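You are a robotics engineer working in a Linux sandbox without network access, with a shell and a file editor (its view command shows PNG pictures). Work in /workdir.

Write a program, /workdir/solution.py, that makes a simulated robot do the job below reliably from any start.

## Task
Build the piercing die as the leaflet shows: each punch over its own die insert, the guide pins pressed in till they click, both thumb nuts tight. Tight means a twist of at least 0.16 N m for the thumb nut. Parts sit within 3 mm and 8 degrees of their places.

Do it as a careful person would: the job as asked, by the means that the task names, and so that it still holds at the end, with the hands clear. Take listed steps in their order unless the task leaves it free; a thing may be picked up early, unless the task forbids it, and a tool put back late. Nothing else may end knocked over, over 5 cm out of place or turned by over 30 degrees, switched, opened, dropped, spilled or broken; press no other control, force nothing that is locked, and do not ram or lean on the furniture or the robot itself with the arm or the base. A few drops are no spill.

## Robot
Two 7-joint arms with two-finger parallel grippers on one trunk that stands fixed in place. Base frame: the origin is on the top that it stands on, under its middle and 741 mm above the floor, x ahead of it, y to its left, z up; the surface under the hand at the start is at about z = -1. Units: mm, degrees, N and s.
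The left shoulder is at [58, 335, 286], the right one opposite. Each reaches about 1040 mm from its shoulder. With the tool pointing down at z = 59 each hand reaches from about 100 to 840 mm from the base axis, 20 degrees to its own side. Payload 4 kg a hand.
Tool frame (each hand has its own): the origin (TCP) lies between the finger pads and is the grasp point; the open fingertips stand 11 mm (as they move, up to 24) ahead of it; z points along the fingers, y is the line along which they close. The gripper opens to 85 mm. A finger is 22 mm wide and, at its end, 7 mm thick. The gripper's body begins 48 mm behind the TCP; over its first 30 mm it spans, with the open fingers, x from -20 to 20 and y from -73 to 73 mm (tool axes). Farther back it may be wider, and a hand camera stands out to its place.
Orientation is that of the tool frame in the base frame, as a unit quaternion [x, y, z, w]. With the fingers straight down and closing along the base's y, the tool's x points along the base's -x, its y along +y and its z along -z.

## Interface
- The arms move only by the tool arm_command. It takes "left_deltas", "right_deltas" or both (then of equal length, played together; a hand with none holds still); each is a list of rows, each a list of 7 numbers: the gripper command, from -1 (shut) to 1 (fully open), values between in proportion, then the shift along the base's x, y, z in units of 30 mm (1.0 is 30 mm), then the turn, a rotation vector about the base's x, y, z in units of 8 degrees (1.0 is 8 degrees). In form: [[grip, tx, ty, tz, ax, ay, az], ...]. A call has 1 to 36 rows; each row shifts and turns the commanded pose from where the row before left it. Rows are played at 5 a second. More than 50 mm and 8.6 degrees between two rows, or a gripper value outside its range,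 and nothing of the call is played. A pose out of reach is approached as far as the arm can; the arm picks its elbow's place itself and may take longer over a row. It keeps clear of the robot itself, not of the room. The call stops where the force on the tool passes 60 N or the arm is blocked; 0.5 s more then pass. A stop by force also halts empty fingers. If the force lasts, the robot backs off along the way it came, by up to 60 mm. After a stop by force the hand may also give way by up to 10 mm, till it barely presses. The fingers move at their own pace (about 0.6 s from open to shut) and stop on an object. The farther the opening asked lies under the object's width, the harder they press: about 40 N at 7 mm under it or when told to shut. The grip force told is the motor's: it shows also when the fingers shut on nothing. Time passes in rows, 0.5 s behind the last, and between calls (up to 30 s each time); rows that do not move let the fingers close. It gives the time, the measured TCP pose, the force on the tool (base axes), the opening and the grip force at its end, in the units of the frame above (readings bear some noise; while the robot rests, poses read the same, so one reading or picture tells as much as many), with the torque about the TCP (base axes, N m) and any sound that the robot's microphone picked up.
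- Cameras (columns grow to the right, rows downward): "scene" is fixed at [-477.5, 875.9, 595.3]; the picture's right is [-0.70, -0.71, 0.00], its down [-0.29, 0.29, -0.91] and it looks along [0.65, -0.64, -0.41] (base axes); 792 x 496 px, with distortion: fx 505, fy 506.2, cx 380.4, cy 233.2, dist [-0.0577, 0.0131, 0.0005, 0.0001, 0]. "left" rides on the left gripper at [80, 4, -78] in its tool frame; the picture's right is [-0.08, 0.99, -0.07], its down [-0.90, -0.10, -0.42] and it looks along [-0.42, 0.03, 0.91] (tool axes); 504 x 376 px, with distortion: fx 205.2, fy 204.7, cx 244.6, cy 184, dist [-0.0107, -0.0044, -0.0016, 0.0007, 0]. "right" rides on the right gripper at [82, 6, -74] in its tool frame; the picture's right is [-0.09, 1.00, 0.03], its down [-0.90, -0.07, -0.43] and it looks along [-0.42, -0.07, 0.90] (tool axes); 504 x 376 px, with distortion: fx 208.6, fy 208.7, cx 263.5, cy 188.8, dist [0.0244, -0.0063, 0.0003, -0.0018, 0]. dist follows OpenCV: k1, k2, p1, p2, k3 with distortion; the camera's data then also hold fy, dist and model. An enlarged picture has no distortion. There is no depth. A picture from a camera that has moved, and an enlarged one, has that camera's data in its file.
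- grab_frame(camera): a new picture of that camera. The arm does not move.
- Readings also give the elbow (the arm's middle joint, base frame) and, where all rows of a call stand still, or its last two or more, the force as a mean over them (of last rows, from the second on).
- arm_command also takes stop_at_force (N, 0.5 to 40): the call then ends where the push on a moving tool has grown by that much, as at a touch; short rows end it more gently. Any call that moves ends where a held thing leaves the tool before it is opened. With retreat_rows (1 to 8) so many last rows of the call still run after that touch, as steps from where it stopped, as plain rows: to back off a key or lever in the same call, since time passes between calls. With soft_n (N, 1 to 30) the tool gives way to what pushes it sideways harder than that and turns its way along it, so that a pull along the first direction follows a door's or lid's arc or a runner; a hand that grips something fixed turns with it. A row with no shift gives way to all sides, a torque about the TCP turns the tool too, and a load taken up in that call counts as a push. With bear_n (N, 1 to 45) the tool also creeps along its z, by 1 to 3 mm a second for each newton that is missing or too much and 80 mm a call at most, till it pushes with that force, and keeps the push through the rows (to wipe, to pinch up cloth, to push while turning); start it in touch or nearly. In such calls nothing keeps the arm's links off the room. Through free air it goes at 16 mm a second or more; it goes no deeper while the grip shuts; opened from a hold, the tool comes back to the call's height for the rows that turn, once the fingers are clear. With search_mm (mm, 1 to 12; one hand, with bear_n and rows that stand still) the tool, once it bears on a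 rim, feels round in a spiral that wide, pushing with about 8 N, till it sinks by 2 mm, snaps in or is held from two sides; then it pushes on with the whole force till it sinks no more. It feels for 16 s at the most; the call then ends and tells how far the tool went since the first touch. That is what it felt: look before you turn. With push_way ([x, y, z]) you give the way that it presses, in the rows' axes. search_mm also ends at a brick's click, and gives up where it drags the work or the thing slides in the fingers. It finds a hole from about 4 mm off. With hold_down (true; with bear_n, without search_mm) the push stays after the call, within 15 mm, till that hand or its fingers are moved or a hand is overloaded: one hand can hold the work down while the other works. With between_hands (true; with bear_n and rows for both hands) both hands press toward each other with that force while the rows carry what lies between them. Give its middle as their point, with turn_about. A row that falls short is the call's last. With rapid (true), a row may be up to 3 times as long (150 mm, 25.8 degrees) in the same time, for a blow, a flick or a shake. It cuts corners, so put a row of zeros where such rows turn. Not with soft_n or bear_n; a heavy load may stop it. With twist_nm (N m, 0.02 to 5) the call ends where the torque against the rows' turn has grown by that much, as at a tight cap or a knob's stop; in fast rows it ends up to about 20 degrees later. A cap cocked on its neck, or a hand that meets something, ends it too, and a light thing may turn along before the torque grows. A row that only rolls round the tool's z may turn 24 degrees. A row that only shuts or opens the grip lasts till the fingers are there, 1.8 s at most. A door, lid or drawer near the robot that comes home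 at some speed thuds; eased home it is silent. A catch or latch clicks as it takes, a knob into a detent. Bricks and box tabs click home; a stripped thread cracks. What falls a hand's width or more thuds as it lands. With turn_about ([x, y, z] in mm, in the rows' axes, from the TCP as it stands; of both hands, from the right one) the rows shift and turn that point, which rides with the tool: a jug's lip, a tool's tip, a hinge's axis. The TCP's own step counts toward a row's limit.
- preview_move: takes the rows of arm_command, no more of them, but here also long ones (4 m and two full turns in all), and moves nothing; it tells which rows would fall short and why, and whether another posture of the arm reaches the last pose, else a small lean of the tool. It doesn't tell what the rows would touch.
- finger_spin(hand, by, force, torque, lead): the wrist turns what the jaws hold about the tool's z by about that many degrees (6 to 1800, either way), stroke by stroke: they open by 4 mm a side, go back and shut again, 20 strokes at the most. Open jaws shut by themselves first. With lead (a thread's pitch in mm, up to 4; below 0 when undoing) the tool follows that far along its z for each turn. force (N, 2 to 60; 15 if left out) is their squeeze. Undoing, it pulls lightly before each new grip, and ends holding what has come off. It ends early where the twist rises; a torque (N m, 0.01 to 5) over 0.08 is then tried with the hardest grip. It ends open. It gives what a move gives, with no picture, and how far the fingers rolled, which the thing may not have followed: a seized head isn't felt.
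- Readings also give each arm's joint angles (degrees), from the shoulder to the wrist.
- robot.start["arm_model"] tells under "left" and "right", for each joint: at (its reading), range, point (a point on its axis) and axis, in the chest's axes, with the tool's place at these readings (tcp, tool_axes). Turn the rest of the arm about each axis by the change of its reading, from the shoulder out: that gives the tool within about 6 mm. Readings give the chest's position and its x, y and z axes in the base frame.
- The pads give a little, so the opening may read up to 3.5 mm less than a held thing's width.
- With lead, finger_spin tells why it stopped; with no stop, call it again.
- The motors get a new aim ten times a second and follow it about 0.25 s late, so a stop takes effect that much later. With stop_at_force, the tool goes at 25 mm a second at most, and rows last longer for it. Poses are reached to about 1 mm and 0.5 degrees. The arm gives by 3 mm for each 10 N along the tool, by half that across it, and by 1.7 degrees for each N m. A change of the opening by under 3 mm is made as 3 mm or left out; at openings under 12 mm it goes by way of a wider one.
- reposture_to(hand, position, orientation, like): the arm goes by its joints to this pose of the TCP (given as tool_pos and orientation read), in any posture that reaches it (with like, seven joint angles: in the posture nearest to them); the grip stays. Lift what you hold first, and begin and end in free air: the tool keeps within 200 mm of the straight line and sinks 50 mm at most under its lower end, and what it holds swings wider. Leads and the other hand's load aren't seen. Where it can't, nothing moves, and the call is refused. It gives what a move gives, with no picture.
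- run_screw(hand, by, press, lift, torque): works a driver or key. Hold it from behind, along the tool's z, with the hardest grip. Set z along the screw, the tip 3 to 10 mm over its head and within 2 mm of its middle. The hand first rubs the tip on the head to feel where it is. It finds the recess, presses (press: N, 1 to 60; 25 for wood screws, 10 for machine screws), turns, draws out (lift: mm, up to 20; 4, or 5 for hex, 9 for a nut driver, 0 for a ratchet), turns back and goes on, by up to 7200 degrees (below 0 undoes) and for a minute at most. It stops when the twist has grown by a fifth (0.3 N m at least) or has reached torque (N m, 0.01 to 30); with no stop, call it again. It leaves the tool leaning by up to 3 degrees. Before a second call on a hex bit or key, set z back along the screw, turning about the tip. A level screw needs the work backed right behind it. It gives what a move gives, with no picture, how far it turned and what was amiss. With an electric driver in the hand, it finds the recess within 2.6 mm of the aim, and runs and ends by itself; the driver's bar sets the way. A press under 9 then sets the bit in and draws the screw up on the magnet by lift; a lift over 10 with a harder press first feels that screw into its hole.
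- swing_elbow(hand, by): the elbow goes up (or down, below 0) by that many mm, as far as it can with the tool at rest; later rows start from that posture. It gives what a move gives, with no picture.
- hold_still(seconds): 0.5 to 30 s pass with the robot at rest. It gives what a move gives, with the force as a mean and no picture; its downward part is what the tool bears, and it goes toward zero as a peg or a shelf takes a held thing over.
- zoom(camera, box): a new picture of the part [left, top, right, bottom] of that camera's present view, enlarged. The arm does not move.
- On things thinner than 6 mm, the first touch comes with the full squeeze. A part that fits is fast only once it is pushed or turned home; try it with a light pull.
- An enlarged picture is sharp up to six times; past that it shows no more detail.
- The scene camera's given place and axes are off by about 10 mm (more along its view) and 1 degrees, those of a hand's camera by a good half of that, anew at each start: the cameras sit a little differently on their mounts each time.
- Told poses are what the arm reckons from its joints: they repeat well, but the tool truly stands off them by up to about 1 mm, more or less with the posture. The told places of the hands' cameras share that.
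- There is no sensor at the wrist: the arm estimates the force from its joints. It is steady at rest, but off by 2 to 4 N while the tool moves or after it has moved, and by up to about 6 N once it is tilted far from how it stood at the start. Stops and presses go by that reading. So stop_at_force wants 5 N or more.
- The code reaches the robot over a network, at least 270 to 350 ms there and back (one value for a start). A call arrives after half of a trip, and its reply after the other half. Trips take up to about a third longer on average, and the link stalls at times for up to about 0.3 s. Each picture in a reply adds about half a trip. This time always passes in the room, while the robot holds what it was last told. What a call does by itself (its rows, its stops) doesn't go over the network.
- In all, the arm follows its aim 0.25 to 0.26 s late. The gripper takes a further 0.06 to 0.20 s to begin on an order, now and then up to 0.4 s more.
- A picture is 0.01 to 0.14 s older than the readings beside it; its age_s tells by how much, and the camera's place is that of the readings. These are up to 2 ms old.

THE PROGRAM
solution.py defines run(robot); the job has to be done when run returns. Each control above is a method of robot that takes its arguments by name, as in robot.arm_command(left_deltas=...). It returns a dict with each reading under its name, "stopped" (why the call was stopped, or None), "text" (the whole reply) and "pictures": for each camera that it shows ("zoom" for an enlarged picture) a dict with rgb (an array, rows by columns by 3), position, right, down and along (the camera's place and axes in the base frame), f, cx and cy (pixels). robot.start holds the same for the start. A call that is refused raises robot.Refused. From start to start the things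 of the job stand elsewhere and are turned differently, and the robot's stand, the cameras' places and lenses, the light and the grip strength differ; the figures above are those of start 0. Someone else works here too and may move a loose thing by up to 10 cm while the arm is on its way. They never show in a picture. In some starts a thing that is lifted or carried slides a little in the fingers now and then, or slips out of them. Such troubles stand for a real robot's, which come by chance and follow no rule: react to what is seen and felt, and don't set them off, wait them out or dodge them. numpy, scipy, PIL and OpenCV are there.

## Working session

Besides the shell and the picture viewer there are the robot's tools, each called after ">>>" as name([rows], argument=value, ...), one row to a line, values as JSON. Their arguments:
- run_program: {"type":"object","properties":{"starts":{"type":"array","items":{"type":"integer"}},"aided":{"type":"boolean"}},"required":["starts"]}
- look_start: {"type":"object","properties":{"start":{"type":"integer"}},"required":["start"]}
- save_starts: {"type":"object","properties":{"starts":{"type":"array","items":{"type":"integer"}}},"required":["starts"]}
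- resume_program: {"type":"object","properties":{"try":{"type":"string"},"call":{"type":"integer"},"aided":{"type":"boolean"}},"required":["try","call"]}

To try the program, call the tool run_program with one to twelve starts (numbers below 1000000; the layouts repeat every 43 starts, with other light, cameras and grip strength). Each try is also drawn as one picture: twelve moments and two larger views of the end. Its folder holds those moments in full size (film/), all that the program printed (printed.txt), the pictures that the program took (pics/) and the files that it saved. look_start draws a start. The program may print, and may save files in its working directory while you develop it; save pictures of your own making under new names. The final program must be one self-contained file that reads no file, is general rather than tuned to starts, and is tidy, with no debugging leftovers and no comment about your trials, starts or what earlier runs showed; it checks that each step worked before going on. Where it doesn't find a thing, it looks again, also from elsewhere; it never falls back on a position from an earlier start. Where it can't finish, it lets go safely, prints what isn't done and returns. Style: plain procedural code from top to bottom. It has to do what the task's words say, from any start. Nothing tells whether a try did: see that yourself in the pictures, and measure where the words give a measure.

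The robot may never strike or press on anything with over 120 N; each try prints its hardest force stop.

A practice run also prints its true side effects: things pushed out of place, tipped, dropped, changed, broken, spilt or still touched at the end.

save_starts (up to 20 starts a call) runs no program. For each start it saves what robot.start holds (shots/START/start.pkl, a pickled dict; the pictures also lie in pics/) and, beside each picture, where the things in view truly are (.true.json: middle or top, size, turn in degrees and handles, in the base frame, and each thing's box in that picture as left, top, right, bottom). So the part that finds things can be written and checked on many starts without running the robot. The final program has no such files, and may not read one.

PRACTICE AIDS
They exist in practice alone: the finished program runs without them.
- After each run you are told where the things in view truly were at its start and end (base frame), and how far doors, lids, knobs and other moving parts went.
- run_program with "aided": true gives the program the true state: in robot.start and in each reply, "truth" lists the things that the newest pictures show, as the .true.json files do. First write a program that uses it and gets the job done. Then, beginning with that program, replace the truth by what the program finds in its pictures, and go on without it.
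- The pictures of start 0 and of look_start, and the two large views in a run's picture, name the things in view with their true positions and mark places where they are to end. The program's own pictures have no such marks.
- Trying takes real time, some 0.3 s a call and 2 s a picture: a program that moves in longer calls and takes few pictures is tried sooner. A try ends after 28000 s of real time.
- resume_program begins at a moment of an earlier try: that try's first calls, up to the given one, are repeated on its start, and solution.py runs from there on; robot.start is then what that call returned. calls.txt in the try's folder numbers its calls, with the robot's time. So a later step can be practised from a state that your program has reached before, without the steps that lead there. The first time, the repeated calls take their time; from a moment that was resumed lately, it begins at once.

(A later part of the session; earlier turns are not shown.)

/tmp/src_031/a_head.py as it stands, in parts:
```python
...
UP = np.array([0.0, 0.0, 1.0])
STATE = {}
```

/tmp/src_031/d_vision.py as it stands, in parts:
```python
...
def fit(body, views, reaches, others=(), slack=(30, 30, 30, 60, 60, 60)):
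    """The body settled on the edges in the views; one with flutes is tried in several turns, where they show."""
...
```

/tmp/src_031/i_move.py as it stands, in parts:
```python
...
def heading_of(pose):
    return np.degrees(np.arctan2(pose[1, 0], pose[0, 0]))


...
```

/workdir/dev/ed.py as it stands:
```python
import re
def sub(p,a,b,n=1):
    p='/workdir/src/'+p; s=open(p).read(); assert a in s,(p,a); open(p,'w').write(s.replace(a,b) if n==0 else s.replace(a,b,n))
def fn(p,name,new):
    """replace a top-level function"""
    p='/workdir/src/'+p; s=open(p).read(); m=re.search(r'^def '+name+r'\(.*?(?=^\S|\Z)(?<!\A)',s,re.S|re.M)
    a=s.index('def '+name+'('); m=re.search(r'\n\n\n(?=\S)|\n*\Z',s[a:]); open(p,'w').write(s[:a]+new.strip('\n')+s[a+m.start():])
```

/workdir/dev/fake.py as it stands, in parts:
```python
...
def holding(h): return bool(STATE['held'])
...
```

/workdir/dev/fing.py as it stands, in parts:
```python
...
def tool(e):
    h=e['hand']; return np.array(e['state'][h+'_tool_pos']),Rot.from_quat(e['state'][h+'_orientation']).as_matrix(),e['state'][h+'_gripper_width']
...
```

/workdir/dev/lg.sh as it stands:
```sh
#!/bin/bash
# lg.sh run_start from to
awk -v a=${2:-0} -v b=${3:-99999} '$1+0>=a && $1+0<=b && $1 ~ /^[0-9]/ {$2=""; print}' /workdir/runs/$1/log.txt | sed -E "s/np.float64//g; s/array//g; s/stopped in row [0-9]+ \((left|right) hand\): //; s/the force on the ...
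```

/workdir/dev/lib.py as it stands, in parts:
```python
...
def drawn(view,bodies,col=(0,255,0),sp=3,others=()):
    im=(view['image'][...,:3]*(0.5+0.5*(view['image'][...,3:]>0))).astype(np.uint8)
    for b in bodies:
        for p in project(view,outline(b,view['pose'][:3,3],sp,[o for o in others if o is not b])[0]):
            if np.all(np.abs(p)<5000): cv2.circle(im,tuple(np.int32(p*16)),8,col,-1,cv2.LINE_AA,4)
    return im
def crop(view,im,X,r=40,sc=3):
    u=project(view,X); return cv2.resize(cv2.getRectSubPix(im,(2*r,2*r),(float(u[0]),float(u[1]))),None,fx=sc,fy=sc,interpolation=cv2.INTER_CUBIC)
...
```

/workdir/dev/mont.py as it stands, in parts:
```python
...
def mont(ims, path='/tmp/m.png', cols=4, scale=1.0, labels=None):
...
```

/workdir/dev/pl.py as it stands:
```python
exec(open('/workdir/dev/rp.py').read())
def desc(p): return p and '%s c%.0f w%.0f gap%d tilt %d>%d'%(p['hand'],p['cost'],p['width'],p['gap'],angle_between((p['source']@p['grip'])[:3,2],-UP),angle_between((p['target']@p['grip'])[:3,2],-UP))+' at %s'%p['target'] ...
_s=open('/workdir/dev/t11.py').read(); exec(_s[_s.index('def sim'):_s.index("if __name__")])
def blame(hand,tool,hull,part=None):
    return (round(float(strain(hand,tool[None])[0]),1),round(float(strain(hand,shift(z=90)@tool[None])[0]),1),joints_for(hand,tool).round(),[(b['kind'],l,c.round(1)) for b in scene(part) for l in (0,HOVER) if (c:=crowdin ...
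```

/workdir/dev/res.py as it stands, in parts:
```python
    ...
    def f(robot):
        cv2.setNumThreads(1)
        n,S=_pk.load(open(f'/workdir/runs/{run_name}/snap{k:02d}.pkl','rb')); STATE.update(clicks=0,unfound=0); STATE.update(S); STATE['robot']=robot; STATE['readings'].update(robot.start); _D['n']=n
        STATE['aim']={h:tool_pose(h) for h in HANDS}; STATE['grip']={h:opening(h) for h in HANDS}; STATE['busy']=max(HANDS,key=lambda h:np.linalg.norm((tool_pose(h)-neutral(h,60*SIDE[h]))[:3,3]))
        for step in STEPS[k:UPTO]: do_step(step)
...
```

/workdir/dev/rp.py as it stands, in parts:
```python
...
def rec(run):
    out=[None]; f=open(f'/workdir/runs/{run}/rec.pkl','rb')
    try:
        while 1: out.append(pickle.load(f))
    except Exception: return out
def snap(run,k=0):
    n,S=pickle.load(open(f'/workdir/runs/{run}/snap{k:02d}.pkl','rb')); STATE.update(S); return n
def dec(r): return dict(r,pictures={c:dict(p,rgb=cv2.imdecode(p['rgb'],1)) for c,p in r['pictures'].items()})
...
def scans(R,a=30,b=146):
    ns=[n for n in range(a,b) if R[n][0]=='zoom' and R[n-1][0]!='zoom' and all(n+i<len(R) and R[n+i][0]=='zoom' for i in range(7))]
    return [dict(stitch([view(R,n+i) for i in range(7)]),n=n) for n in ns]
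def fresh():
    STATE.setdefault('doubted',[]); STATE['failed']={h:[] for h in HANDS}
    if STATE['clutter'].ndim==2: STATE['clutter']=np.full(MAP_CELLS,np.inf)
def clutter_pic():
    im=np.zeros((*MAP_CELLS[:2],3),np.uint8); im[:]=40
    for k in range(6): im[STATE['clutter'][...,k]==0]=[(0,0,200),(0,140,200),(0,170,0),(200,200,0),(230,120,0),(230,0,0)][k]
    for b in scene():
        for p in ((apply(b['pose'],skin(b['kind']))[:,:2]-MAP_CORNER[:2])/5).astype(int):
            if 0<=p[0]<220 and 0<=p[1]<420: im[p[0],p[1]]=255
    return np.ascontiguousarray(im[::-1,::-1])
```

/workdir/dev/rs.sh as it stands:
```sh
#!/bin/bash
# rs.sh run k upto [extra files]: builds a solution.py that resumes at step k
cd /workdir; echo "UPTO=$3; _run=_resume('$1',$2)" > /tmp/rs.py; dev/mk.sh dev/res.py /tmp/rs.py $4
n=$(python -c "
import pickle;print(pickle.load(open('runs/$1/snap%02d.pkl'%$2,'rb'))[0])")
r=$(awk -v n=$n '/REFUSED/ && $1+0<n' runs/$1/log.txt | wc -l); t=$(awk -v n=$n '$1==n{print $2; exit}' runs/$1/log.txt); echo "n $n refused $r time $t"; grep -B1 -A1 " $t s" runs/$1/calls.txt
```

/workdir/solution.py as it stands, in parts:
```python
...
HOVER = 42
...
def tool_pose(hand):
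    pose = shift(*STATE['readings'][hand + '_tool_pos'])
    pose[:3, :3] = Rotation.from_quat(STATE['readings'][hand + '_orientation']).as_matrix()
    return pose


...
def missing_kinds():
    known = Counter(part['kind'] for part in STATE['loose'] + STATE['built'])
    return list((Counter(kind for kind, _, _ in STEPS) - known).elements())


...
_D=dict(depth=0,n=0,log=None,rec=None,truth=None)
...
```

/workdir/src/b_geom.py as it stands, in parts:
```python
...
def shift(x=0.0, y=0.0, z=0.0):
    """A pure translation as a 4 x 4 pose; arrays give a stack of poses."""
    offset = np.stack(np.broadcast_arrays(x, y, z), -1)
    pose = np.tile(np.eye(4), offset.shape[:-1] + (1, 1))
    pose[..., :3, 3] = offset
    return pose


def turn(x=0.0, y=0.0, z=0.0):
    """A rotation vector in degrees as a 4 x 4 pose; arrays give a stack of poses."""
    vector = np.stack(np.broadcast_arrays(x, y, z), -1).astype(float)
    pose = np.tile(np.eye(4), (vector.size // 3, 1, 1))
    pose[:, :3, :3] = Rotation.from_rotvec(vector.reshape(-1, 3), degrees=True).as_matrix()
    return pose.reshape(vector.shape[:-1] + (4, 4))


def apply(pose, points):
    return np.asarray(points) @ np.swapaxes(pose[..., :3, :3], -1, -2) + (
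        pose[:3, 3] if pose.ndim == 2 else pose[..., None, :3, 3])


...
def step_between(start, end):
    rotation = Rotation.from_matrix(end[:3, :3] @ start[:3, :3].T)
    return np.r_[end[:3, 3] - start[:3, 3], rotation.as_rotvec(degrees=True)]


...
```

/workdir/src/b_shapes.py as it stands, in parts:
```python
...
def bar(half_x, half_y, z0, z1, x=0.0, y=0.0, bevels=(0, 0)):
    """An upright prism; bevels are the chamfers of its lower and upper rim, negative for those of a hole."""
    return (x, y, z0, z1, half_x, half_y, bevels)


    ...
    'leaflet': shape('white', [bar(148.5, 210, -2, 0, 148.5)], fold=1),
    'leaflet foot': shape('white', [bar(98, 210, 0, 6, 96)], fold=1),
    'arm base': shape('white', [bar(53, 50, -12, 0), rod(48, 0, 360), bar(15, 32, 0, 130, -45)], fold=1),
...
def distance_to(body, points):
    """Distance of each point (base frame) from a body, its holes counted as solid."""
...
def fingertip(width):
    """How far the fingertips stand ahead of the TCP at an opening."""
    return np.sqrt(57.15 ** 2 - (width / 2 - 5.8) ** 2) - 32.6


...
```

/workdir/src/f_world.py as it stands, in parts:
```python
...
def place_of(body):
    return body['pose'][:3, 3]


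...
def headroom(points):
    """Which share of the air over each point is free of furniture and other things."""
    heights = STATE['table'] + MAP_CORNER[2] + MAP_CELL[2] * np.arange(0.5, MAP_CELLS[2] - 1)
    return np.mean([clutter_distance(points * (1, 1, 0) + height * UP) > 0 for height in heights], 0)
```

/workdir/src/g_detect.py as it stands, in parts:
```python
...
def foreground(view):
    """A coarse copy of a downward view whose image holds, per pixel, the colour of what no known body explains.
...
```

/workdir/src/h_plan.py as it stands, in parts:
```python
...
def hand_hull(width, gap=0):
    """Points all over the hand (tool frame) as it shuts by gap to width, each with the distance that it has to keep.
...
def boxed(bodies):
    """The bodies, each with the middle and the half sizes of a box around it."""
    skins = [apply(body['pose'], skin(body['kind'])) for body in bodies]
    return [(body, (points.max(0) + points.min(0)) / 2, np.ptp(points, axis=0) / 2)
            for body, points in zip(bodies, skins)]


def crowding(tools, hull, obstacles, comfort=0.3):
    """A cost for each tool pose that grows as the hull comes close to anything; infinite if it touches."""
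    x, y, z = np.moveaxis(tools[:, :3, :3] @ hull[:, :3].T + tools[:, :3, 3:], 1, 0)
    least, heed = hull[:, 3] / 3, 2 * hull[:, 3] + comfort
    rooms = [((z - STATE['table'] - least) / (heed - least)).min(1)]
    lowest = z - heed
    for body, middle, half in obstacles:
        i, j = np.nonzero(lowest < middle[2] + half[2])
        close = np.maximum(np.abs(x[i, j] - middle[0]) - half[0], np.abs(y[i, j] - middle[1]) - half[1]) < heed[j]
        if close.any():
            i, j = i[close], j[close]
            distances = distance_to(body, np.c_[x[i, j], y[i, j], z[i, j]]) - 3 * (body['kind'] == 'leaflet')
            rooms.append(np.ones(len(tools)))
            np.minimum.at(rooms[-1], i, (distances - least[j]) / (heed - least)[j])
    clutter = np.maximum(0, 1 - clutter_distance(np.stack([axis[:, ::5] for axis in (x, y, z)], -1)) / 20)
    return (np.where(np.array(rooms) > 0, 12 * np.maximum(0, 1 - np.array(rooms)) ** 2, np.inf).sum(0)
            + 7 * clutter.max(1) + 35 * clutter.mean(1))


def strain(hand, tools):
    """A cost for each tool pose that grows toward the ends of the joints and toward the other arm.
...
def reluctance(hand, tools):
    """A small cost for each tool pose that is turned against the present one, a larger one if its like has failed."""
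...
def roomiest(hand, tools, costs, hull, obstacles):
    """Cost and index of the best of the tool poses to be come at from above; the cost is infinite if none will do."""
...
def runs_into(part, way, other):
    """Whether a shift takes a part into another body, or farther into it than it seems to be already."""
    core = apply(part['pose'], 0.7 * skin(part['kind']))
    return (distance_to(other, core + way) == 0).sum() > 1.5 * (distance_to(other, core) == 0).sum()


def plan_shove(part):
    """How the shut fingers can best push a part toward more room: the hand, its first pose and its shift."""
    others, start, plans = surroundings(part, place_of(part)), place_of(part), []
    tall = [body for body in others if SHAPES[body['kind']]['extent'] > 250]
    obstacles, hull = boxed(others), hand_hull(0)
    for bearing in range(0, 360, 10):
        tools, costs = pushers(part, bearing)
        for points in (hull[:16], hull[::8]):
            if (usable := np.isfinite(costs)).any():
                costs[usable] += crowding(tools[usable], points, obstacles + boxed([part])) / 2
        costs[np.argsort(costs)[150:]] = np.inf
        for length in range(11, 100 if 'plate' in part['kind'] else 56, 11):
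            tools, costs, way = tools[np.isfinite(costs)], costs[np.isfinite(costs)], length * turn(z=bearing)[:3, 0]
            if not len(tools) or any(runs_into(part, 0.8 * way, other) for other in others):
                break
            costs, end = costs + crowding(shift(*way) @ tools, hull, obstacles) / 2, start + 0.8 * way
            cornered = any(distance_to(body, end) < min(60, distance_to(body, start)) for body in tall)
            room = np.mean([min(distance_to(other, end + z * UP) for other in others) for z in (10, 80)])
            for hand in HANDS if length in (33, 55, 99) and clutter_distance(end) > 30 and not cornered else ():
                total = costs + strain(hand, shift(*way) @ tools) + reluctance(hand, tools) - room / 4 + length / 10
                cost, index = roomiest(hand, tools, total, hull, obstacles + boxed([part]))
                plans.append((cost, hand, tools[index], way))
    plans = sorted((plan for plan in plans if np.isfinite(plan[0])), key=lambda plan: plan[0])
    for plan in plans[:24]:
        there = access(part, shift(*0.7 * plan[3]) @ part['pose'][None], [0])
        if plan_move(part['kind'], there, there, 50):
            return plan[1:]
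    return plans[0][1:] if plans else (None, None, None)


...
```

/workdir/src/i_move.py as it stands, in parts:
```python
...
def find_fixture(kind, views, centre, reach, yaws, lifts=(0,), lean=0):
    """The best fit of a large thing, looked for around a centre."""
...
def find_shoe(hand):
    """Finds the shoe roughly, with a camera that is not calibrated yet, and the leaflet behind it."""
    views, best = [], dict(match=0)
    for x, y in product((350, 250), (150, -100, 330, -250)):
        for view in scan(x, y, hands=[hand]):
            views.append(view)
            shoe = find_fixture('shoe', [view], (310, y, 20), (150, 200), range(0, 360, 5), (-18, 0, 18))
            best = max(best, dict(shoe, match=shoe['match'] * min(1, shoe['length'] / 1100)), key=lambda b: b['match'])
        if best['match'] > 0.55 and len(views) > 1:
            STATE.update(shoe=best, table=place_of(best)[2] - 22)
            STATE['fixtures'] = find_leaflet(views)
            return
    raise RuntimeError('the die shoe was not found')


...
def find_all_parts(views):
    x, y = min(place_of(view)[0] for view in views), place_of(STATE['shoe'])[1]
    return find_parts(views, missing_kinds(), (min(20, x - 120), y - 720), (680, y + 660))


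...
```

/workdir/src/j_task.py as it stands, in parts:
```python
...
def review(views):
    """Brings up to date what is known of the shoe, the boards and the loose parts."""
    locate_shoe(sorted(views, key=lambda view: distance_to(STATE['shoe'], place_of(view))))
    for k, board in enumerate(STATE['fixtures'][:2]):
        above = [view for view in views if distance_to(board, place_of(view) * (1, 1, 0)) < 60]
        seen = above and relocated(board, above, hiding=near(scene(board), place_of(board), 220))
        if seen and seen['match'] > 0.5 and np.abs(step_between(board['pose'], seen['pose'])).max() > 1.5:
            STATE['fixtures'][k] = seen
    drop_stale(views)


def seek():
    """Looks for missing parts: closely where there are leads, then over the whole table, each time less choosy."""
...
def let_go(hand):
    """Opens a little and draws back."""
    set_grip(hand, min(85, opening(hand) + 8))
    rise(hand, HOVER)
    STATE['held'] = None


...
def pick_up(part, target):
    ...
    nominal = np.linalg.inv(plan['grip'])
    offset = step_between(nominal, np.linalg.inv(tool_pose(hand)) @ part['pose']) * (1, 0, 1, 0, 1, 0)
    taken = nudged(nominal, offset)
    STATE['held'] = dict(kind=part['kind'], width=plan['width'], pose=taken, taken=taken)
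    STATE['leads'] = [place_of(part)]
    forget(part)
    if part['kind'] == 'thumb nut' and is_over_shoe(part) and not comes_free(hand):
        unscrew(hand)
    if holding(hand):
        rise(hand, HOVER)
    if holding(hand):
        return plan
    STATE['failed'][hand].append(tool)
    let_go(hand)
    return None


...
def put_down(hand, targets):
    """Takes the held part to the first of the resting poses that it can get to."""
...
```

```bash
cd /workdir; cat > /tmp/t7.py <<'E'
exec(open('/workdir/dev/pl.py').read())
s=pickle.load(open('/workdir/dev/stuck.pkl','rb'))['039_start61']
STATE.update(pickle.loads(s)); part=STATE['loose'][-1]; P=place_of(part)
R=rec('039_start61'); ims=[]
for a,b in ((30,146),(446,471),(len(R)-120,len(R))):
    V=scans(R,a,b); V=sorted(V,key=lambda v:np.linalg.norm(place_of(v)-P))[:4]
    L=STATE['fixtures'][2]; f=fit(L,V,(3,2,1.5,1,0.7),slack=(30,30,5,1,5,20)); print(step_between(L['pose'],f['pose']),f['match'],[place_of(v).round() for v in V[:1]])
    ims+=[crop(V[0],drawn(V[0],[L],sp=12),X,50,3) for X in (P,apply(L['pose'],(10,-200,0)))]
im=dec(R[1][1])['pictures']
mont(ims,cols=3)
E
python /tmp/t7.py; W=200 dev/lg.sh 041_start61 488 496
```

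```text
[ 0.42 -0.09  0.33  0.26 -0.25  0.05] 0.9465448652265633 [array([429., -49., 399.])]
[ 0.55  0.31  0.2   0.18 -0.15 -0.  ] 0.9832684855677076 [array([413.,   1., 311.])]
[ 2.17 -0.71 -0.19  0.11 -0.13  0.28] 0.9209370844235599 [array([448.,  25., 311.])]
488 locate_shoe (v474 v465 v482) -> True <shoe [240.5 82.5 18.3 h160.3] m0.72/2013>
488 find_parts (v465 v474 v482) (guide pin) (239.6 -260.1) (599.6 179.9) 0.5 -> () missing []
488 < seek -> None cpu26
488 > set_aside <guide pin [500.2 28.5 3.7 t90.0 h167.0] m0.68/393> fn
488 access_to_spot <guide pin [500.2 28.5 3.7 t90.0 h167.0] m0.68/393> fn inf -> None cpu16
488 < set_aside -> False cpu16
488 > shove <guide pin [500.2 28.5 3.7 t90.0 h167.0] m0.68/393>
488 plan_shove <guide pin [500.2 28.5 3.7 t90.0 h167.0] m0.68/393> -> (left [488.5 -14.1 23.3 t125.0 h50.0] [-18.8 51.7 0. ]) cpu5
491 . arm {saf12} [488.7 -13.5 64.4] F [-0.7 -1.1 1.6] w 44.1
493 . arm {saf8} [488.6 -13.6 22.4] F [1.1 -2.5 1.9] w 0.0
494 . arm {saf8} [469.5 37.2 23.3] F [0.8 -3.2 0.6] w 0.0
496 < shove -> True cpu5
496 > seek
```

View /tmp/m.png

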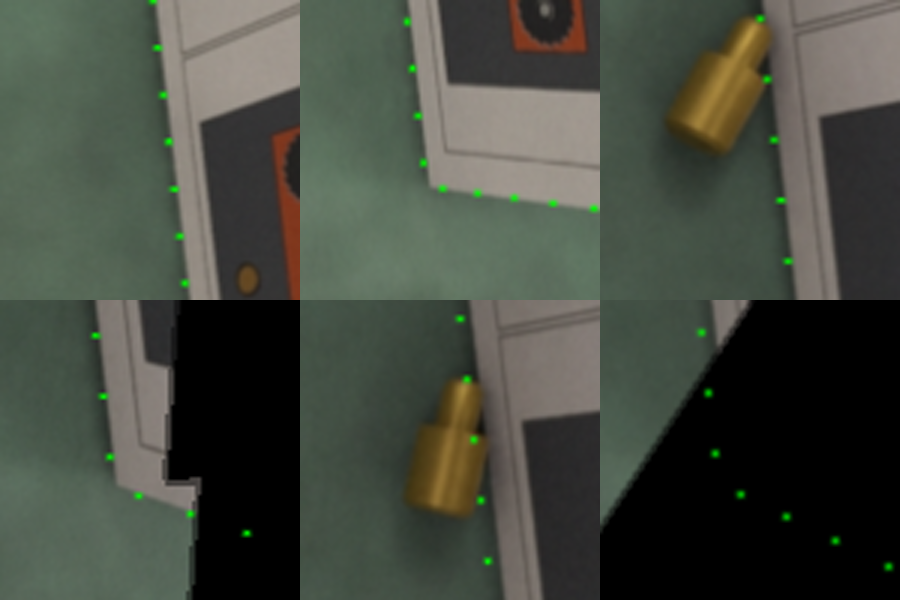

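```bash
cd /workdir; cat > /tmp/e.py <<'E'
exec(open('/workdir/dev/ed.py').read())
sub('b_shapes.py',"[bar(98, 210, 0, 6, 96)]","[bar(96.5, 210, 0, 6, 97.5)]")
sub('h_plan.py',"- 3 * (body['kind'] == 'leaflet')","- 2 * (body['kind'] == 'leaflet')")
fn('i_move.py','find_leaflet','''def with_foot(leaflet):
    foot = shift(*place_of(leaflet)[:2], STATE['table']) @ turn(z=heading_of(leaflet['pose']))
    return [leaflet, dict(kind='leaflet foot', pose=foot)]


def find_leaflet(views):
    centre = (520, place_of(STATE['shoe'])[1], STATE['table'] + 7)
    return with_foot(find_fixture('leaflet', views, centre, (110, 180), np.arange(-20, 21, 2.5), lean=60))
''')
sub('j_task.py','''    """Brings up to date what is known of the shoe, the boards and the loose parts."""''','''    """Brings up to date what is known of the shoe, the boards, the leaflet and the loose parts."""''')
sub('j_task.py','''            STATE['fixtures'][k] = seen
''','''            STATE['fixtures'][k] = seen
    seen = fit(STATE['fixtures'][2], views, (6, 4, 3, 2, 1.5, 1), slack=(5, 5, 0.1, 0.01, 0.01, 3))
    if seen['match'] > 0.7 and seen['length'] > 600:
        STATE['fixtures'][2:] = with_foot(seen)
''')
sub('h_plan.py','''    obstacles, hull = boxed(others), hand_hull(0)
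    for bearing in range(0, 360, 10):
''','''    nearest = min(others, key=lambda other: distance_to(other, start + 10 * UP))
    obstacles, hull = boxed(others), hand_hull(0)
    for bearing in heading_of(nearest['pose']) + np.arange(0, 360, 10):
''')
sub('h_plan.py','''            room = np.mean([min(distance_to(other, end + z * UP) for other in others) for z in (10, 80)])
''','''            room = np.mean([min(distance_to(other, end + z * UP) for other in others) for z in (10, 80)]
                           + [np.linalg.norm(end - place_of(nearest))])
''')
sub('h_plan.py','''< min(60, distance_to(body, start)) for body in tall)''','''< min(60, distance_to(body, start) - 1) for body in tall)''')
E
python /tmp/e.py; cat > /tmp/t7.py <<'E'
exec(open('/workdir/dev/pl.py').read())
for run,s in pickle.load(open('/workdir/dev/stuck.pkl','rb')).items():
    R=rec(run); STATE.update(pickle.loads(s)); part=STATE['loose'][-1]; L=STATE['fixtures'][2]; review(scans(R,len(R)-30,len(R))); print(step_between(L['pose'],STATE['fixtures'][2]['pose']),STATE['fixtures'][2]['length'])
    t=time.time(); h,tool,way=plan_shove(part)
    print(run,'%.0fs'%(time.time()-t),h,h and ((apply(tool,(0,0,fingertip(0)))-place_of(part)).round(),tool[:3,2].round(2),tool[:3,0].round(2),way.round()))
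E
python /tmp/t7.py; sed -n '/^def plan_shove/,/^def raised/p' src/h_plan.py
```

```text
[0. 0. 0. 0. 0. 0.] 2515.0
039_start60 6s left (array([-27., 106.,  -3.]), array([-0., -0., -1.]), array([ 0.24, -0.97,  0.  ]), array([ 24., -96.,  -0.]))
[ 0.15 -0.82 -0.03  0.    0.   -0.07] 1390.0
039_start57 4s right (array([-24., -12.,  15.]), array([ 0.21, -0.79, -0.57]), array([ 0.15, -0.55,  0.82]), array([32.,  9.,  0.]))
[ 2.16 -0.58  0.01  0.   -0.    0.26] 1390.0
039_start61 4s right (array([-3., 25.,  6.]), array([ 0.69, -0.45, -0.57]), array([ 0.48, -0.31,  0.82]), array([ -2., -33.,   0.]))
def plan_shove(part):
    """How the shut fingers can best push a part toward more room: the hand, its first pose and its shift."""
    others, start, plans = surroundings(part, place_of(part)), place_of(part), []
    tall = [body for body in others if SHAPES[body['kind']]['extent'] > 250]
    nearest = min(others, key=lambda other: distance_to(other, start + 10 * UP))
    obstacles, hull = boxed(others), hand_hull(0)
    for bearing in heading_of(nearest['pose']) + np.arange(0, 360, 10):
        tools, costs = pushers(part, bearing)
        for points in (hull[:16], hull[::8]):
            if (usable := np.isfinite(costs)).any():
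                costs[usable] += crowding(tools[usable], points, obstacles + boxed([part])) / 2
        costs[np.argsort(costs)[150:]] = np.inf
        for length in range(11, 100 if 'plate' in part['kind'] else 56, 11):
            tools, costs, way = tools[np.isfinite(costs)], costs[np.isfinite(costs)], length * turn(z=bearing)[:3, 0]
            if not len(tools) or any(runs_into(part, 0.8 * way, other) for other in others):
                break
            costs, end = costs + crowding(shift(*way) @ tools, hull, obstacles) / 2, start + 0.8 * way
            cornered = any(distance_to(body, end) < min(60, distance_to(body, start) - 1) for body in tall)
            room = np.mean([min(distance_to(other, end + z * UP) for other in others) for z in (10, 80)]
                           + [np.linalg.norm(end - place_of(nearest))])
            for hand in HANDS if length in (33, 55, 99) and clutter_distance(end) > 30 and not cornered else ():
                total = costs + strain(hand, shift(*way) @ tools) + reluctance(hand, tools) - room / 4 + length / 10
                cost, index = roomiest(hand, tools, total, hull, obstacles + boxed([part]))
                plans.append((cost, hand, tools[index], way))
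    plans = sorted((plan for plan in plans if np.isfinite(plan[0])), key=lambda plan: plan[0])
    for plan in plans[:24]:
        there = access(part, shift(*0.7 * plan[3]) @ part['pose'][None], [0])
        if plan_move(part['kind'], there, there, 50):
            return plan[1:]
    return plans[0][1:] if plans else (None, None, None)


def raised(pose, height):
```

```bash
cd /workdir; cat > /tmp/e.py <<'E'
exec(open('/workdir/dev/ed.py').read())
sub('h_plan.py','''        costs[np.argsort(costs)[150:]] = np.inf
        for length in range(11, 100 if 'plate' in part['kind'] else 56, 11):
            tools, costs, way = tools[np.isfinite(costs)], costs[np.isfinite(costs)], length * turn(z=bearing)[:3, 0]
            if not len(tools) or any(runs_into(part, 0.8 * way, other) for other in others):
                break
            costs, end = costs + crowding(shift(*way) @ tools, hull, obstacles) / 2, start + 0.8 * way
''','''        tools, costs, tightest = tools[np.argsort(costs)[:120]], np.sort(costs)[:120], 0
        for length in range(11, 100 if 'plate' in part['kind'] else 56, 11):
            way = length * turn(z=bearing)[:3, 0]
            if np.isinf(costs + tightest).all() or any(runs_into(part, 0.8 * way, other) for other in others):
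                break
            tightest, end = np.maximum(tightest, crowding(shift(*way) @ tools, hull, obstacles)), start + 0.8 * way
''')
sub('h_plan.py','''                total = costs + strain(hand, shift(*way) @ tools) + reluctance(hand, tools) - room / 4 + length / 10
                cost, index = roomiest(hand, tools, total, hull, obstacles + boxed([part]))
                plans.append((cost, hand, tools[index], way))
''','''                total = costs + tightest + strain(hand, shift(*way) @ tools) + reluctance(hand, tools)
                cost, index = roomiest(hand, tools, total, hull, obstacles + boxed([part]))
                plans.append((cost - room / 4 + length / 25, hand, tools[index], way))
''')
E
python /tmp/e.py; python /tmp/t7.py; dev/rs.sh 039_start61 4 5
```

```text
[0. 0. 0. 0. 0. 0.] 2515.0
039_start60 5s left (array([-27., 106.,  -3.]), array([-0., -0., -1.]), array([ 0.24, -0.97,  0.  ]), array([ 24., -96.,  -0.]))
[ 0.15 -0.82 -0.03  0.    0.   -0.07] 1390.0
039_start57 5s right (array([-24., -12.,  12.]), array([ 0.3 , -0.64, -0.71]), array([ 0.3 , -0.64,  0.71]), array([50., 23.,  0.]))
[ 2.16 -0.58  0.01  0.   -0.    0.26] 1390.0
039_start61 5s right (array([-3., 25.,  6.]), array([ 0.69, -0.45, -0.57]), array([ 0.48, -0.31,  0.82]), array([ -2., -33.,   0.]))
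2099 solution.py
n 409 refused 0 time 747.3
406 745.5 s arm_command
407 747.3 s arm_command
408 747.7 s zoom
```

>>> resume_program(try="039_start61", call=496)

```text
start 61: the program ran to its end; ended at 1533 s after 315 calls; force stops 0; side effects: none; picture: runs/042_start61/film.png
truly, at the start (base frame, mm): die shoe middle [242.0, 82.0, 52.0], turned 160.0 degrees; small round die insert middle [156.0, 349.0, 20.0], turned 81.0 degrees; small round piercing punch middle [175.0, 405.0, 36.0], turned 15.0 degrees; square die insert middle [277.0, 250.0, 8.0], turned 179.0 degrees; square piercing punch middle [217.0, 410.0, 36.0], turned 60.0 degrees; large round die insert middle [340.0, 397.0, 20.0], turned 30.0 degrees; large round piercing punch middle [346.0, 324.0, 36.0], turned -92.0 degrees; pillar spacer middle [194.0, 253.0, 9.0], turned -43.0 degrees; urethane spring middle [427.0, 524.0, 22.0], turned -159.0 degrees; pillar collar middle [174.0, -267.0, 4.0], turned 157.0 degrees; pillar spacer middle [89.0, 421.0, 5.0], turned 30.0 degrees; urethane spring middle [472.0, 332.0, 22.0], turned -60.0 degrees; stripper plate middle [478.0, -307.0, 21.0], turned -82.0 degrees; punch holder plate middle [405.0, -295.0, 22.0], turned 96.0 degrees; backing plate middle [334.0, -326.0, 21.0], turned -92.0 degrees; guide pin middle [396.0, 476.0, 16.0], turned 27.0 degrees
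truly, at the end (base frame, mm): die shoe middle [242.0, 82.0, 52.0], turned 160.0 degrees; small round piercing punch middle [175.0, 405.0, 36.0], turned 15.0 degrees; square piercing punch middle [217.0, 410.0, 36.0], turned 60.0 degrees; large round die insert middle [205.0, 95.0, 19.0], turned -30.0 degrees; large round piercing punch middle [346.0, 324.0, 36.0], turned -92.0 degrees; pillar spacer middle [194.0, 253.0, 9.0], turned -43.0 degrees; urethane spring middle [427.0, 524.0, 22.0], turned -159.0 degrees; pillar collar middle [174.0, -267.0, 4.0], turned 157.0 degrees; pillar spacer middle [89.0, 421.0, 5.0], turned 30.0 degrees; urethane spring middle [472.0, 332.0, 22.0], turned -60.0 degrees; stripper plate middle [478.0, -307.0, 21.0], turned -82.0 degrees; punch holder plate middle [405.0, -295.0, 22.0], turned 96.0 degrees; backing plate middle [334.0, -326.0, 21.0], turned -92.0 degrees; guide pin middle [293.0, 108.0, 22.0], turned 2.0 degrees; thumb nut middle [195.0, -389.0, 4.0], turned -15.0 degrees; guide pin middle [219.0, 134.0, 22.0], turned 12.0 degrees
```

```bash
cd /workdir; grep -E "plan_shove|pick_up ->|fit_part|seen_in" runs/042_start61/log.txt | cut -c1-190 | head -30
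```

```text
 419  977.4   < pick_up -> None  cpu2
 594 1190.8   plan_shove <guide pin [500.0 28.5 3.7 t90.0 h167.4] m0.66/408> -> (left [479.6 49.9 23.3 t125.0 h26.8] [ -3.  -54.9   0. ])  cpu6
 628 1290.0   plan_shove <guide pin [501.4 23.4 3.7 t90.0 h-4.5] m0.62/454> -> (right [481.7 58.9 23.3 t125.0 h-33.0] [ -1.7 -33.    0. ])  cpu5
 672 1422.2   < pick_up -> <plan right c13.9 w26 gap12 grip[-8.5 -0.0 21.6 t90.0 h-0.0] target[420.0 -20.0 4.2 t90.0 h157.5]>  cpu1
 682 1438.4  > fit_part <guide pin [420.0 -19.8 5.6 t89.9 h157.6] m0.89/94> (guide pin (39 -42 3) 0) fn
 694 1477.0   < pick_up -> <plan left c17.7 w14 gap12 grip[-2.0 -0.0 27.8 t142.0 h-0.0] target[217.9 134.9 28.0 t0.0 h-5.2]>  
 708 1505.1   seen_in_place (guide pin (39 -42 3) 0) 6.7 -> <guide pin [39.0 -42.0 9.8 t0.9 h-0.0] m0.97/132>  
 724 1531.6   seen_in_place (guide pin (39 -42 3) 0) 6.7 -> <guide pin [39.0 -42.1 2.1 t1.3 h-0.0] m0.61/115>  
 724 1531.6  < fit_part -> True  cpu2
```

```bash
cd /workdir; ls runs | tail -3; cat dev/mk.sh; dev/mk.sh; cd dev; timeout 500 python fake.py 2>&1 | tail -3
```

```text
040_start60
041_start61
042_start61
#!/bin/bash
cd /workdir; cat src/*.py > solution.py; [ "$1" = final ] || cat dev/hooks.py $@ >> solution.py; python -m pyflakes solution.py 2>/dev/null; python -c "import ast;ast.parse(open('/workdir/solution.py').read())"; wc -l solution.py
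2089 solution.py
False
[('l', array([213., 522., 385.]), 0), ('l', array([433., 522., 385.]), 0), ('l', array([433., 322., 385.]), 0), ('l', array([217., 330., 385.]), 75), ('l', array([208., 121., 385.]), -45), ('l', array([428., 121., 385.]), -45), ('r', array([434., -73., 395.]), 0), ('r', array([213., -69., 395.]), 60), ('r', array([ 211., -276.,  395.]), -60), ('r', array([ 434., -273.,  395.]), 0), ('r', array([ 434., -473.,  395.]), 0), ('r', array([ 214., -473.,  395.]), 0)]
The die is built.
```

```bash
cd /workdir; sed -n 60,120p dev/hooks.py; cat dev/an.py; awk 'length>120' src/*.py
```

```text
    if ex or opt: _L(' .',control[:3],opt,r[h+'_tool_pos'],'F',r[h+'_ft_force'],'M',r[h+'_ft_torque'][2],'w',r[h+'_gripper_width'],*ex)
    return r
_zoomed=zoomed
def zoomed(*a,**k): return dict(_zoomed(*a,**k),n=_D['n'])
_run=run
def run(robot):
    _D.update(log=open('log.txt','w'),rec=open('rec.pkl','wb')); _pk.dump(dict(robot.start),open('start.pkl','wb'))
    try: _run(robot)
    except Exception: _L(_tb.format_exc()); print(_tb.format_exc()[-300:])
    finally: _L('END cpu',round(_tm.process_time()),'MB',_rs.getrusage(0).ru_maxrss//1024,'built',len(STATE['built']))
"""one line per run: what went amiss"""
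import sys,re,glob
for d in sorted(sum((glob.glob(f'/workdir/runs/{a}') for a in sys.argv[1:]),[])):
    out=[]; step=''; last=''
    for l in open(d+'/log.txt'):
        if not l[:4].strip().isdigit():
            if 'Error' in l: out.append(l.strip())
            continue
        n=l.split()[0]; e=None
        if '> do_step' in l: step=re.search(r'\(([a-z ]+) \(',l)[1]; continue
        if 'left the tool' in l: e='SLIP'
        elif ' DROP ' in l: e='DROP'
        elif 'thud' in l: e='thud'
        elif re.search(r'stopped in row|stopped:|blocked|exceed',l) and 'changed by as much' not in l and 'torque asked' not in l and 'sank' not in l: e='STOP('+l.split(' w ')[1][5:75].strip()+')'
        elif 'REFUSED' in l: e='refused'
        elif m:=re.search(r'> (seek|shove|set_aside)',l): e=m[1]
        elif m:=re.search(r' (travel|recheck|check_grip|line_up|screw_on|calibrate) .*-> False',l): e='no_'+m[1]
        elif re.search(r'seen_in_place .*-> None',l): e='unseen'
        elif 'locate_shoe' in l and '-> False' in l and l.count(' v')==0: e='no_shoe'
        elif '< fit_part -> False' in l: e='retry'
        elif 'END' in l: out.append('| '+' '.join(l.split()[2:]))
        if e: out.append(('| '+step+': ' if step!=last else '')+e+'@'+n); last=step
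    print(d.split('/')[-1],*out)
```

```bash
cd /workdir; cat > /tmp/e.py <<'E'
exec(open('/workdir/dev/ed.py').read())
sub('j_task.py','''    if holding(hand):
        return plan
    STATE['failed'][hand].append(tool)
    let_go(hand)
    return None
''','''    if holding(hand) and tool_pose(hand)[2, 3] > tool[2, 3] + HOVER / 2:
        return plan
    STATE['failed'][hand].append(tool)
    put_down(hand, [])
    return None
''')
E
python /tmp/e.py; dev/mk.sh; cd dev; timeout 500 python fake.py 2>&1 | tail -1; cd ..; dev/mk.sh final; grep -nE "print\(|open\(|pickle|_L\(" solution.py
```

```text
2089 solution.py
The die is built.
2020 solution.py
1995:        print(f'The hands may not be clear: {trouble}.')
2016:        print('The die is built.')
2018:        print(f'Stopped: {trouble}. Not fitted:', ', '.join(kind for kind, _, _ in STEPS[len(STATE['built']):]))
```

>>> run_program(starts=[64,65])

```text
start 64: the program ran to its end; ended at 2123 s after 1558 calls; force stops 0; side effects: none; picture: runs/043_start64/film.png
truly, at the start (base frame, mm): die shoe middle [294.0, -52.0, 46.0], turned -29.0 degrees; small round piercing punch middle [154.0, 239.0, 18.0], turned -143.0 degrees; square die insert middle [228.0, 319.0, 14.0], turned -156.0 degrees; square piercing punch middle [362.0, 95.0, 18.0], turned 12.0 degrees; large round die insert middle [249.0, -465.0, 14.0], turned -9.0 degrees; large round piercing punch middle [286.0, 88.0, 18.0], turned -142.0 degrees; pillar spacer middle [319.0, 215.0, 11.0], turned 138.0 degrees; urethane spring middle [245.0, 218.0, 16.0], turned -64.0 degrees; pillar spacer middle [317.0, 286.0, 11.0], turned -132.0 degrees; urethane spring middle [420.0, 397.0, 4.0], turned -171.0 degrees;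 pillar collar middle [220.0, -310.0, -2.0], turned 177.0 degrees; stripper plate middle [448.0, -474.0, 15.0], turned 79.0 degrees; punch holder plate middle [315.0, -466.0, 16.0], turned 91.0 degrees; backing plate middle [385.0, -439.0, 15.0], turned 83.0 degrees; guide pin middle [329.0, 360.0, 10.0], turned -125.0 degrees; thumb nut middle [171.0, -352.0, -2.0], turned 25.0 degrees
truly, at the end (base frame, mm): die shoe middle [294.0, -52.0, 46.0], turned -29.0 degrees; small round die insert middle [260.0, -33.0, 12.0], turned -130.0 degrees; small round piercing punch middle [154.0, 239.0, 18.0], turned -143.0 degrees; square die insert middle [294.0, -52.0, 12.0], turned -118.0 degrees; square piercing punch middle [362.0, 95.0, 18.0], turned 12.0 degrees; large round die insert middle [329.0, -71.0, 12.0], turned 132.0 degrees; large round piercing punch middle [286.0, 88.0, 18.0], turned -142.0 degrees; pillar spacer middle [226.0, -14.0, 21.0], turned 111.0 degrees; pillar collar middle [117.0, -435.0, -2.0], turned -145.0 degrees; pillar spacer middle [362.0, -89.0, 21.0], turned -159.0 degrees; urethane spring middle [420.0, 397.0, 4.0], turned -171.0 degrees; pillar collar middle [220.0, -310.0, -2.0], turned 177.0 degrees; stripper plate middle [295.0, -51.0, 33.0], turned -29.0 degrees; punch holder plate middle [315.0, -466.0, 16.0], turned 91.0 degrees; backing plate middle [385.0, -439.0, 15.0], turned 83.0 degrees; guide pin middle [308.0, -107.0, 16.0], turned -34.0 degrees
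Stopped: no spring was found. Not fitted: spring, holder plate, small punch, square punch, large punch, collar, collar, backing plate, thumb nut, thumb nut

start 65: the program ran to its end; ended at 1935 s after 806 calls; force stops 0; side effects: none; picture: runs/043_start65/film.png
truly, at the start (base frame, mm): die shoe middle [265.0, -115.0, 54.0], turned -90.0 degrees; square die insert middle [264.0, 286.0, 22.0], turned 5.0 degrees; square piercing punch middle [325.0, 241.0, 37.0], turned -48.0 degrees; large round die insert middle [373.0, 120.0, 10.0], turned -28.0 degrees; large round piercing punch middle [315.0, 126.0, 25.0], turned 62.0 degrees; urethane spring middle [206.0, 386.0, 23.0], turned -41.0 degrees; pillar spacer middle [267.0, 353.0, 19.0], turned -62.0 degrees; urethane spring middle [389.0, 384.0, 23.0], turned 91.0 degrees; stripper plate middle [410.0, -413.0, 23.0], turned -93.0 degrees; punch holder plate middle [510.0, -425.0, 24.0], turned 105.0 degrees; backing plate middle [348.0, -424.0, 23.0], turned -87.0 degrees; guide pin middle [325.0, 384.0, 18.0], turned -133.0 degrees; thumb nut middle [272.0, -397.0, 18.0], turned 102.0 degrees; guide pin middle [458.0, 256.0, 18.0], turned -17.0 degrees; piercing die leaflet middle [614.0, -55.0, 132.0], turned -87.0 degrees; die parts board middle [355.0, 278.0, 20.0], turned -87.0 degrees
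truly, at the end (base frame, mm): die shoe middle [265.0, -115.0, 54.0], turned -90.0 degrees; square piercing punch middle [266.0, -114.0, 65.0], turned -1.0 degrees; large round die insert middle [265.0, -155.0, 20.0], turned -29.0 degrees; urethane spring middle [266.0, -37.0, 57.0], turned 2.0 degrees; pillar spacer middle [265.0, -193.0, 29.0], turned -114.0 degrees; urethane spring middle [265.0, -193.0, 57.0], turned 96.0 degrees; stripper plate middle [266.0, -114.0, 41.0], turned -90.0 degrees; punch holder plate middle [265.0, -115.0, 75.0], turned -91.0 degrees; backing plate middle [265.0, -114.0, 96.0], turned 89.0 degrees; guide pin middle [223.0, -153.0, 24.0], turned -4.0 degrees; thumb nut middle [266.0, -37.0, 108.0], turned -57.0 degrees; guide pin middle [224.0, -75.0, 24.0], turned -58.0 degrees; thumb nut middle [265.0, -193.0, 108.0], turned -12.0 degrees; orange t-shirt middle [197.0, 593.0, 40.0], its own corners (two of the hem, then the upper outer ends) [[88.0, 586.0, 6.0], [214.0, 606.0, 0.0], [108.0, 483.0, 10.0], [115.0, 656.0, 0.0]], the middle of its top edge [317.0, 581.0, 4.0], 13% lying open; shop rag middle [534.0, 705.0, 170.0], its own corners [[480.0, 768.0, 161.0], [549.0, 783.0, 162.0], [657.0, 699.0, 188.0], [501.0, 582.0, 163.0]], 53% lying open; die plates board middle [403.0, -421.0, 9.0], turned -87.0 degrees
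The die is built.
```

View /workdir/runs/043_start64/film.png

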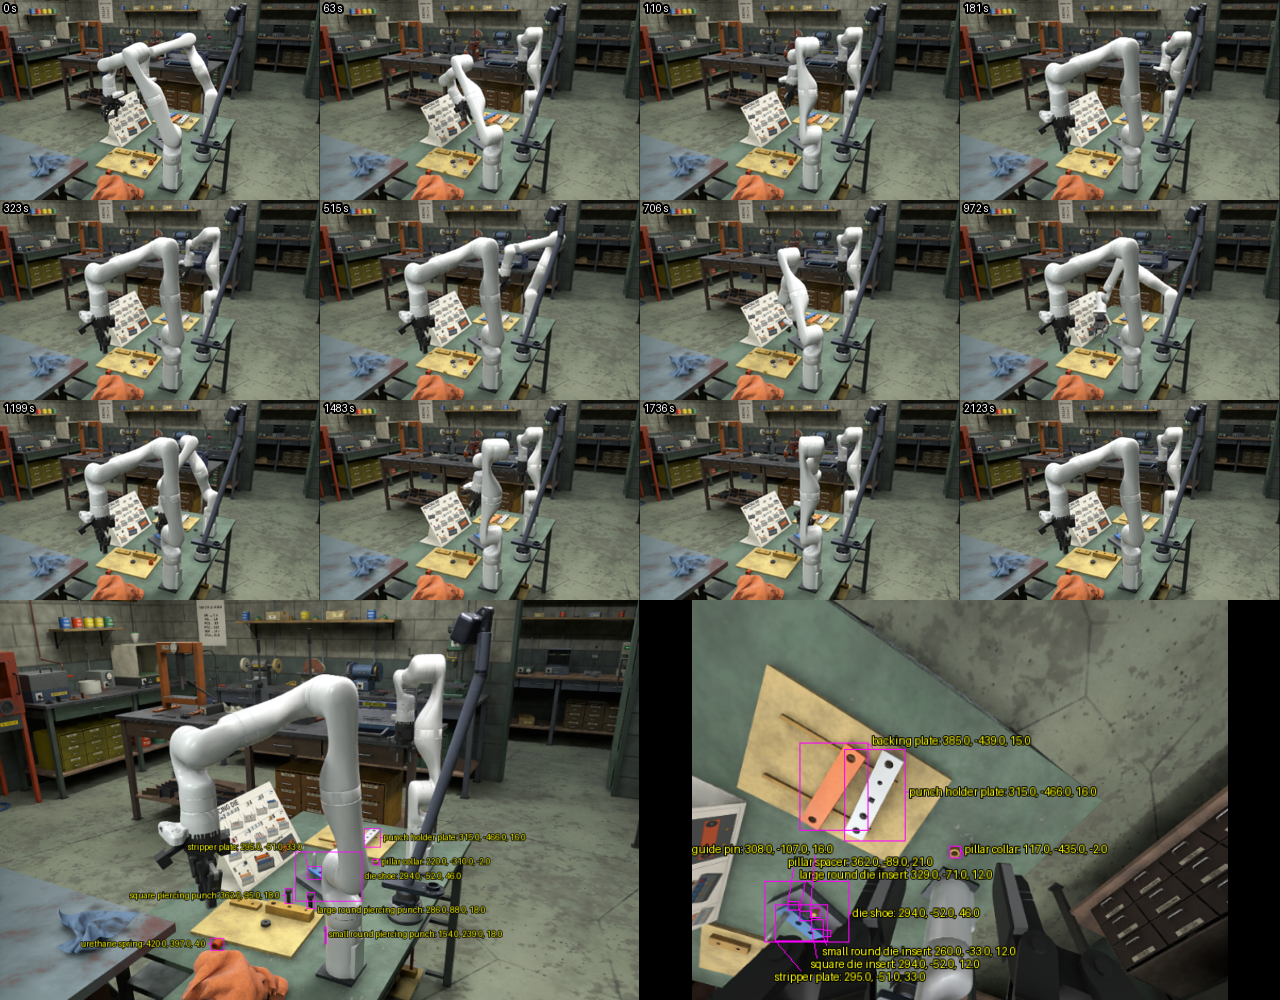

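```bash
cd /workdir; ls runs/043_start64; ls runs/043_start64/pics | head -5; ls runs/043_start64/pics | wc -l; cat runs/043_start64/pics/$(ls runs/043_start64/pics | grep json | sed -n 20p); ls runs | grep -E "start(21|64)$"
```

```text
calls.txt
film
film.png
pics
printed.txt
solution.py
000_left.json
000_left.png
000_right.json
000_right.png
000_scene.json
2256
{"position": [315.0, -111.7, 271.9], "right": [-0.8721, -0.4866, 0.0523], "down": [-0.4096, 0.7843, 0.4658], "along": [-0.2677, 0.3849, -0.8834], "f": 291.1, "cx": 299.6, "cy": 287.5, "age_s": 0.034}024_start21
043_start64
```

```bash
cd /workdir; cp solution.py dev/final_043.py; cat > /tmp/only.py <<'E'

def do_step(step):
    _pk.dump((_D['n'],{k:v for k,v in STATE.items() if k!='robot'}|{'readings':{k:v for k,v in STATE['readings'].items() if k!='pictures'}}),open('snap00.pkl','wb'))
    raise RuntimeError('survey only, missing %s'%missing_kinds())
E
cp /tmp/only.py dev/only.py; dev/mk.sh dev/only.py
```

```text
2093 solution.py
```

>>> run_program(starts=[64], aided=true)

```text
start 64: the program ran to its end; ended at 600 s after 472 calls; force stops 0; side effects: none; picture: runs/044_start64/film.png
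truly, at the start (base frame, mm): die shoe middle [294.0, -52.0, 46.0], turned -29.0 degrees; small round piercing punch middle [154.0, 239.0, 18.0], turned -143.0 degrees; square die insert middle [228.0, 319.0, 14.0], turned -156.0 degrees; square piercing punch middle [362.0, 95.0, 18.0], turned 12.0 degrees; large round die insert middle [249.0, -465.0, 14.0], turned -9.0 degrees; large round piercing punch middle [286.0, 88.0, 18.0], turned -142.0 degrees; pillar spacer middle [319.0, 215.0, 11.0], turned 138.0 degrees; urethane spring middle [245.0, 218.0, 16.0], turned -64.0 degrees; pillar spacer middle [317.0, 286.0, 11.0], turned -132.0 degrees; urethane spring middle [420.0, 397.0, 4.0], turned -171.0 degrees; pillar collar middle [220.0, -310.0, -2.0], turned 177.0 degrees; stripper plate middle [448.0, -474.0, 15.0], turned 79.0 degrees; punch holder plate middle [315.0, -466.0, 16.0], turned 91.0 degrees; backing plate middle [385.0, -439.0, 15.0], turned 83.0 degrees; guide pin middle [329.0, 360.0, 10.0], turned -125.0 degrees; thumb nut middle [171.0, -352.0, -2.0], turned 25.0 degrees
truly, at the end (base frame, mm): die shoe middle [294.0, -52.0, 46.0], turned -29.0 degrees; small round piercing punch middle [154.0, 239.0, 18.0], turned -143.0 degrees; square die insert middle [228.0, 319.0, 14.0], turned -156.0 degrees; square piercing punch middle [362.0, 95.0, 18.0], turned 12.0 degrees; large round die insert middle [249.0, -465.0, 14.0], turned -9.0 degrees; large round piercing punch middle [286.0, 88.0, 18.0], turned -142.0 degrees; pillar spacer middle [319.0, 215.0, 11.0], turned 138.0 degrees; urethane spring middle [245.0, 218.0, 16.0], turned -64.0 degrees; pillar collar middle [117.0, -435.0, -2.0], turned -145.0 degrees; pillar spacer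 middle [317.0, 286.0, 11.0], turned -132.0 degrees; urethane spring middle [420.0, 397.0, 4.0], turned -171.0 degrees; pillar collar middle [220.0, -310.0, -2.0], turned 177.0 degrees; stripper plate middle [448.0, -474.0, 15.0], turned 79.0 degrees; punch holder plate middle [315.0, -466.0, 16.0], turned 91.0 degrees; backing plate middle [385.0, -439.0, 15.0], turned 83.0 degrees; guide pin middle [329.0, 360.0, 10.0], turned -125.0 degrees
Stopped: survey only, missing ['spring']. Not fitted: small insert, square insert, large insert, guide pin, guide pin, spacer, spacer, stripper plate, spring, spring, holder plate, small punch, square punch, large punch, collar, collar, backing plate, thumb nut, thumb nut
```

```bash
cd /workdir; grep -E "find_parts|seek" runs/044_start64/log.txt | cut -c1-260; cat > /tmp/t7.py <<'E'
exec(open('/workdir/dev/pl.py').read())
run='044_start64'
R=rec(run); n=snap(run,0); fresh(); STATE['robot']=None
V=scans(R,30,146); print(n,len(V)); STATE['loose']=[p for p in STATE['loose'] if p['kind'] not in('spring',)]
_i=identify
def identify(k,p,v,m):
    b=_i(k,p,v,m)
    print(k,p.round(),b['kind'],round(float(b['merit']),2),round(float(b['match']),2),place_of(b).round() if 'pose' in b else '')
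    return b
print(find_all_parts(V)[:3])
STATE['loose']=[p for p in STATE['loose'] if p['kind'] not in('spring',)]
M=[foreground(v) for v in V]; ims=[]
pal=np.uint8([(0,0,0),(90,90,90),(0,0,255),(255,255,255),(255,0,0),(255,255,0),(0,255,255),(255,128,0)])
P=np.array([420,397,10.]); identify(['spring'],P,V,M); print(headroom(P))
for k in sorted(range(len(V)),key=lambda k:np.linalg.norm(place_of(V[k])-P))[:2]:
    ims+=[crop(V[k],V[k]['image'][...,:3].copy(),P,210,1),crop(M[k],pal[M[k]['image']],P,105,2)]
mont(ims+[clutter_pic()],cols=2)
E
python /tmp/t7.py
```

```text
 145  194.5  find_parts (v36 v44 v52 v60) (small insert square insert large insert guide pin) (20 -772.0) (680 608.0) -> () missing ['spring']
 145  194.5 > seek 
 243  335.4  find_parts (v148 v156 v164 v172) (spring) (20 -772.8) (680 607.2) -> () missing ['spring']
 471  582.0  find_parts (v246 v254 v262 v270) (spring) (-185.7 -772.6) (680 607.4) -> () missing ['spring']
 471  582.0 < seek -> None  cpu25
471 12
['spring'] [245. 217.  22.] spring 0.59 0.85 [244. 217.  14.]
[]
['spring'] [420. 397.  10.] spring 0.41 0.71 [419. 396.   5.]
1.0
```

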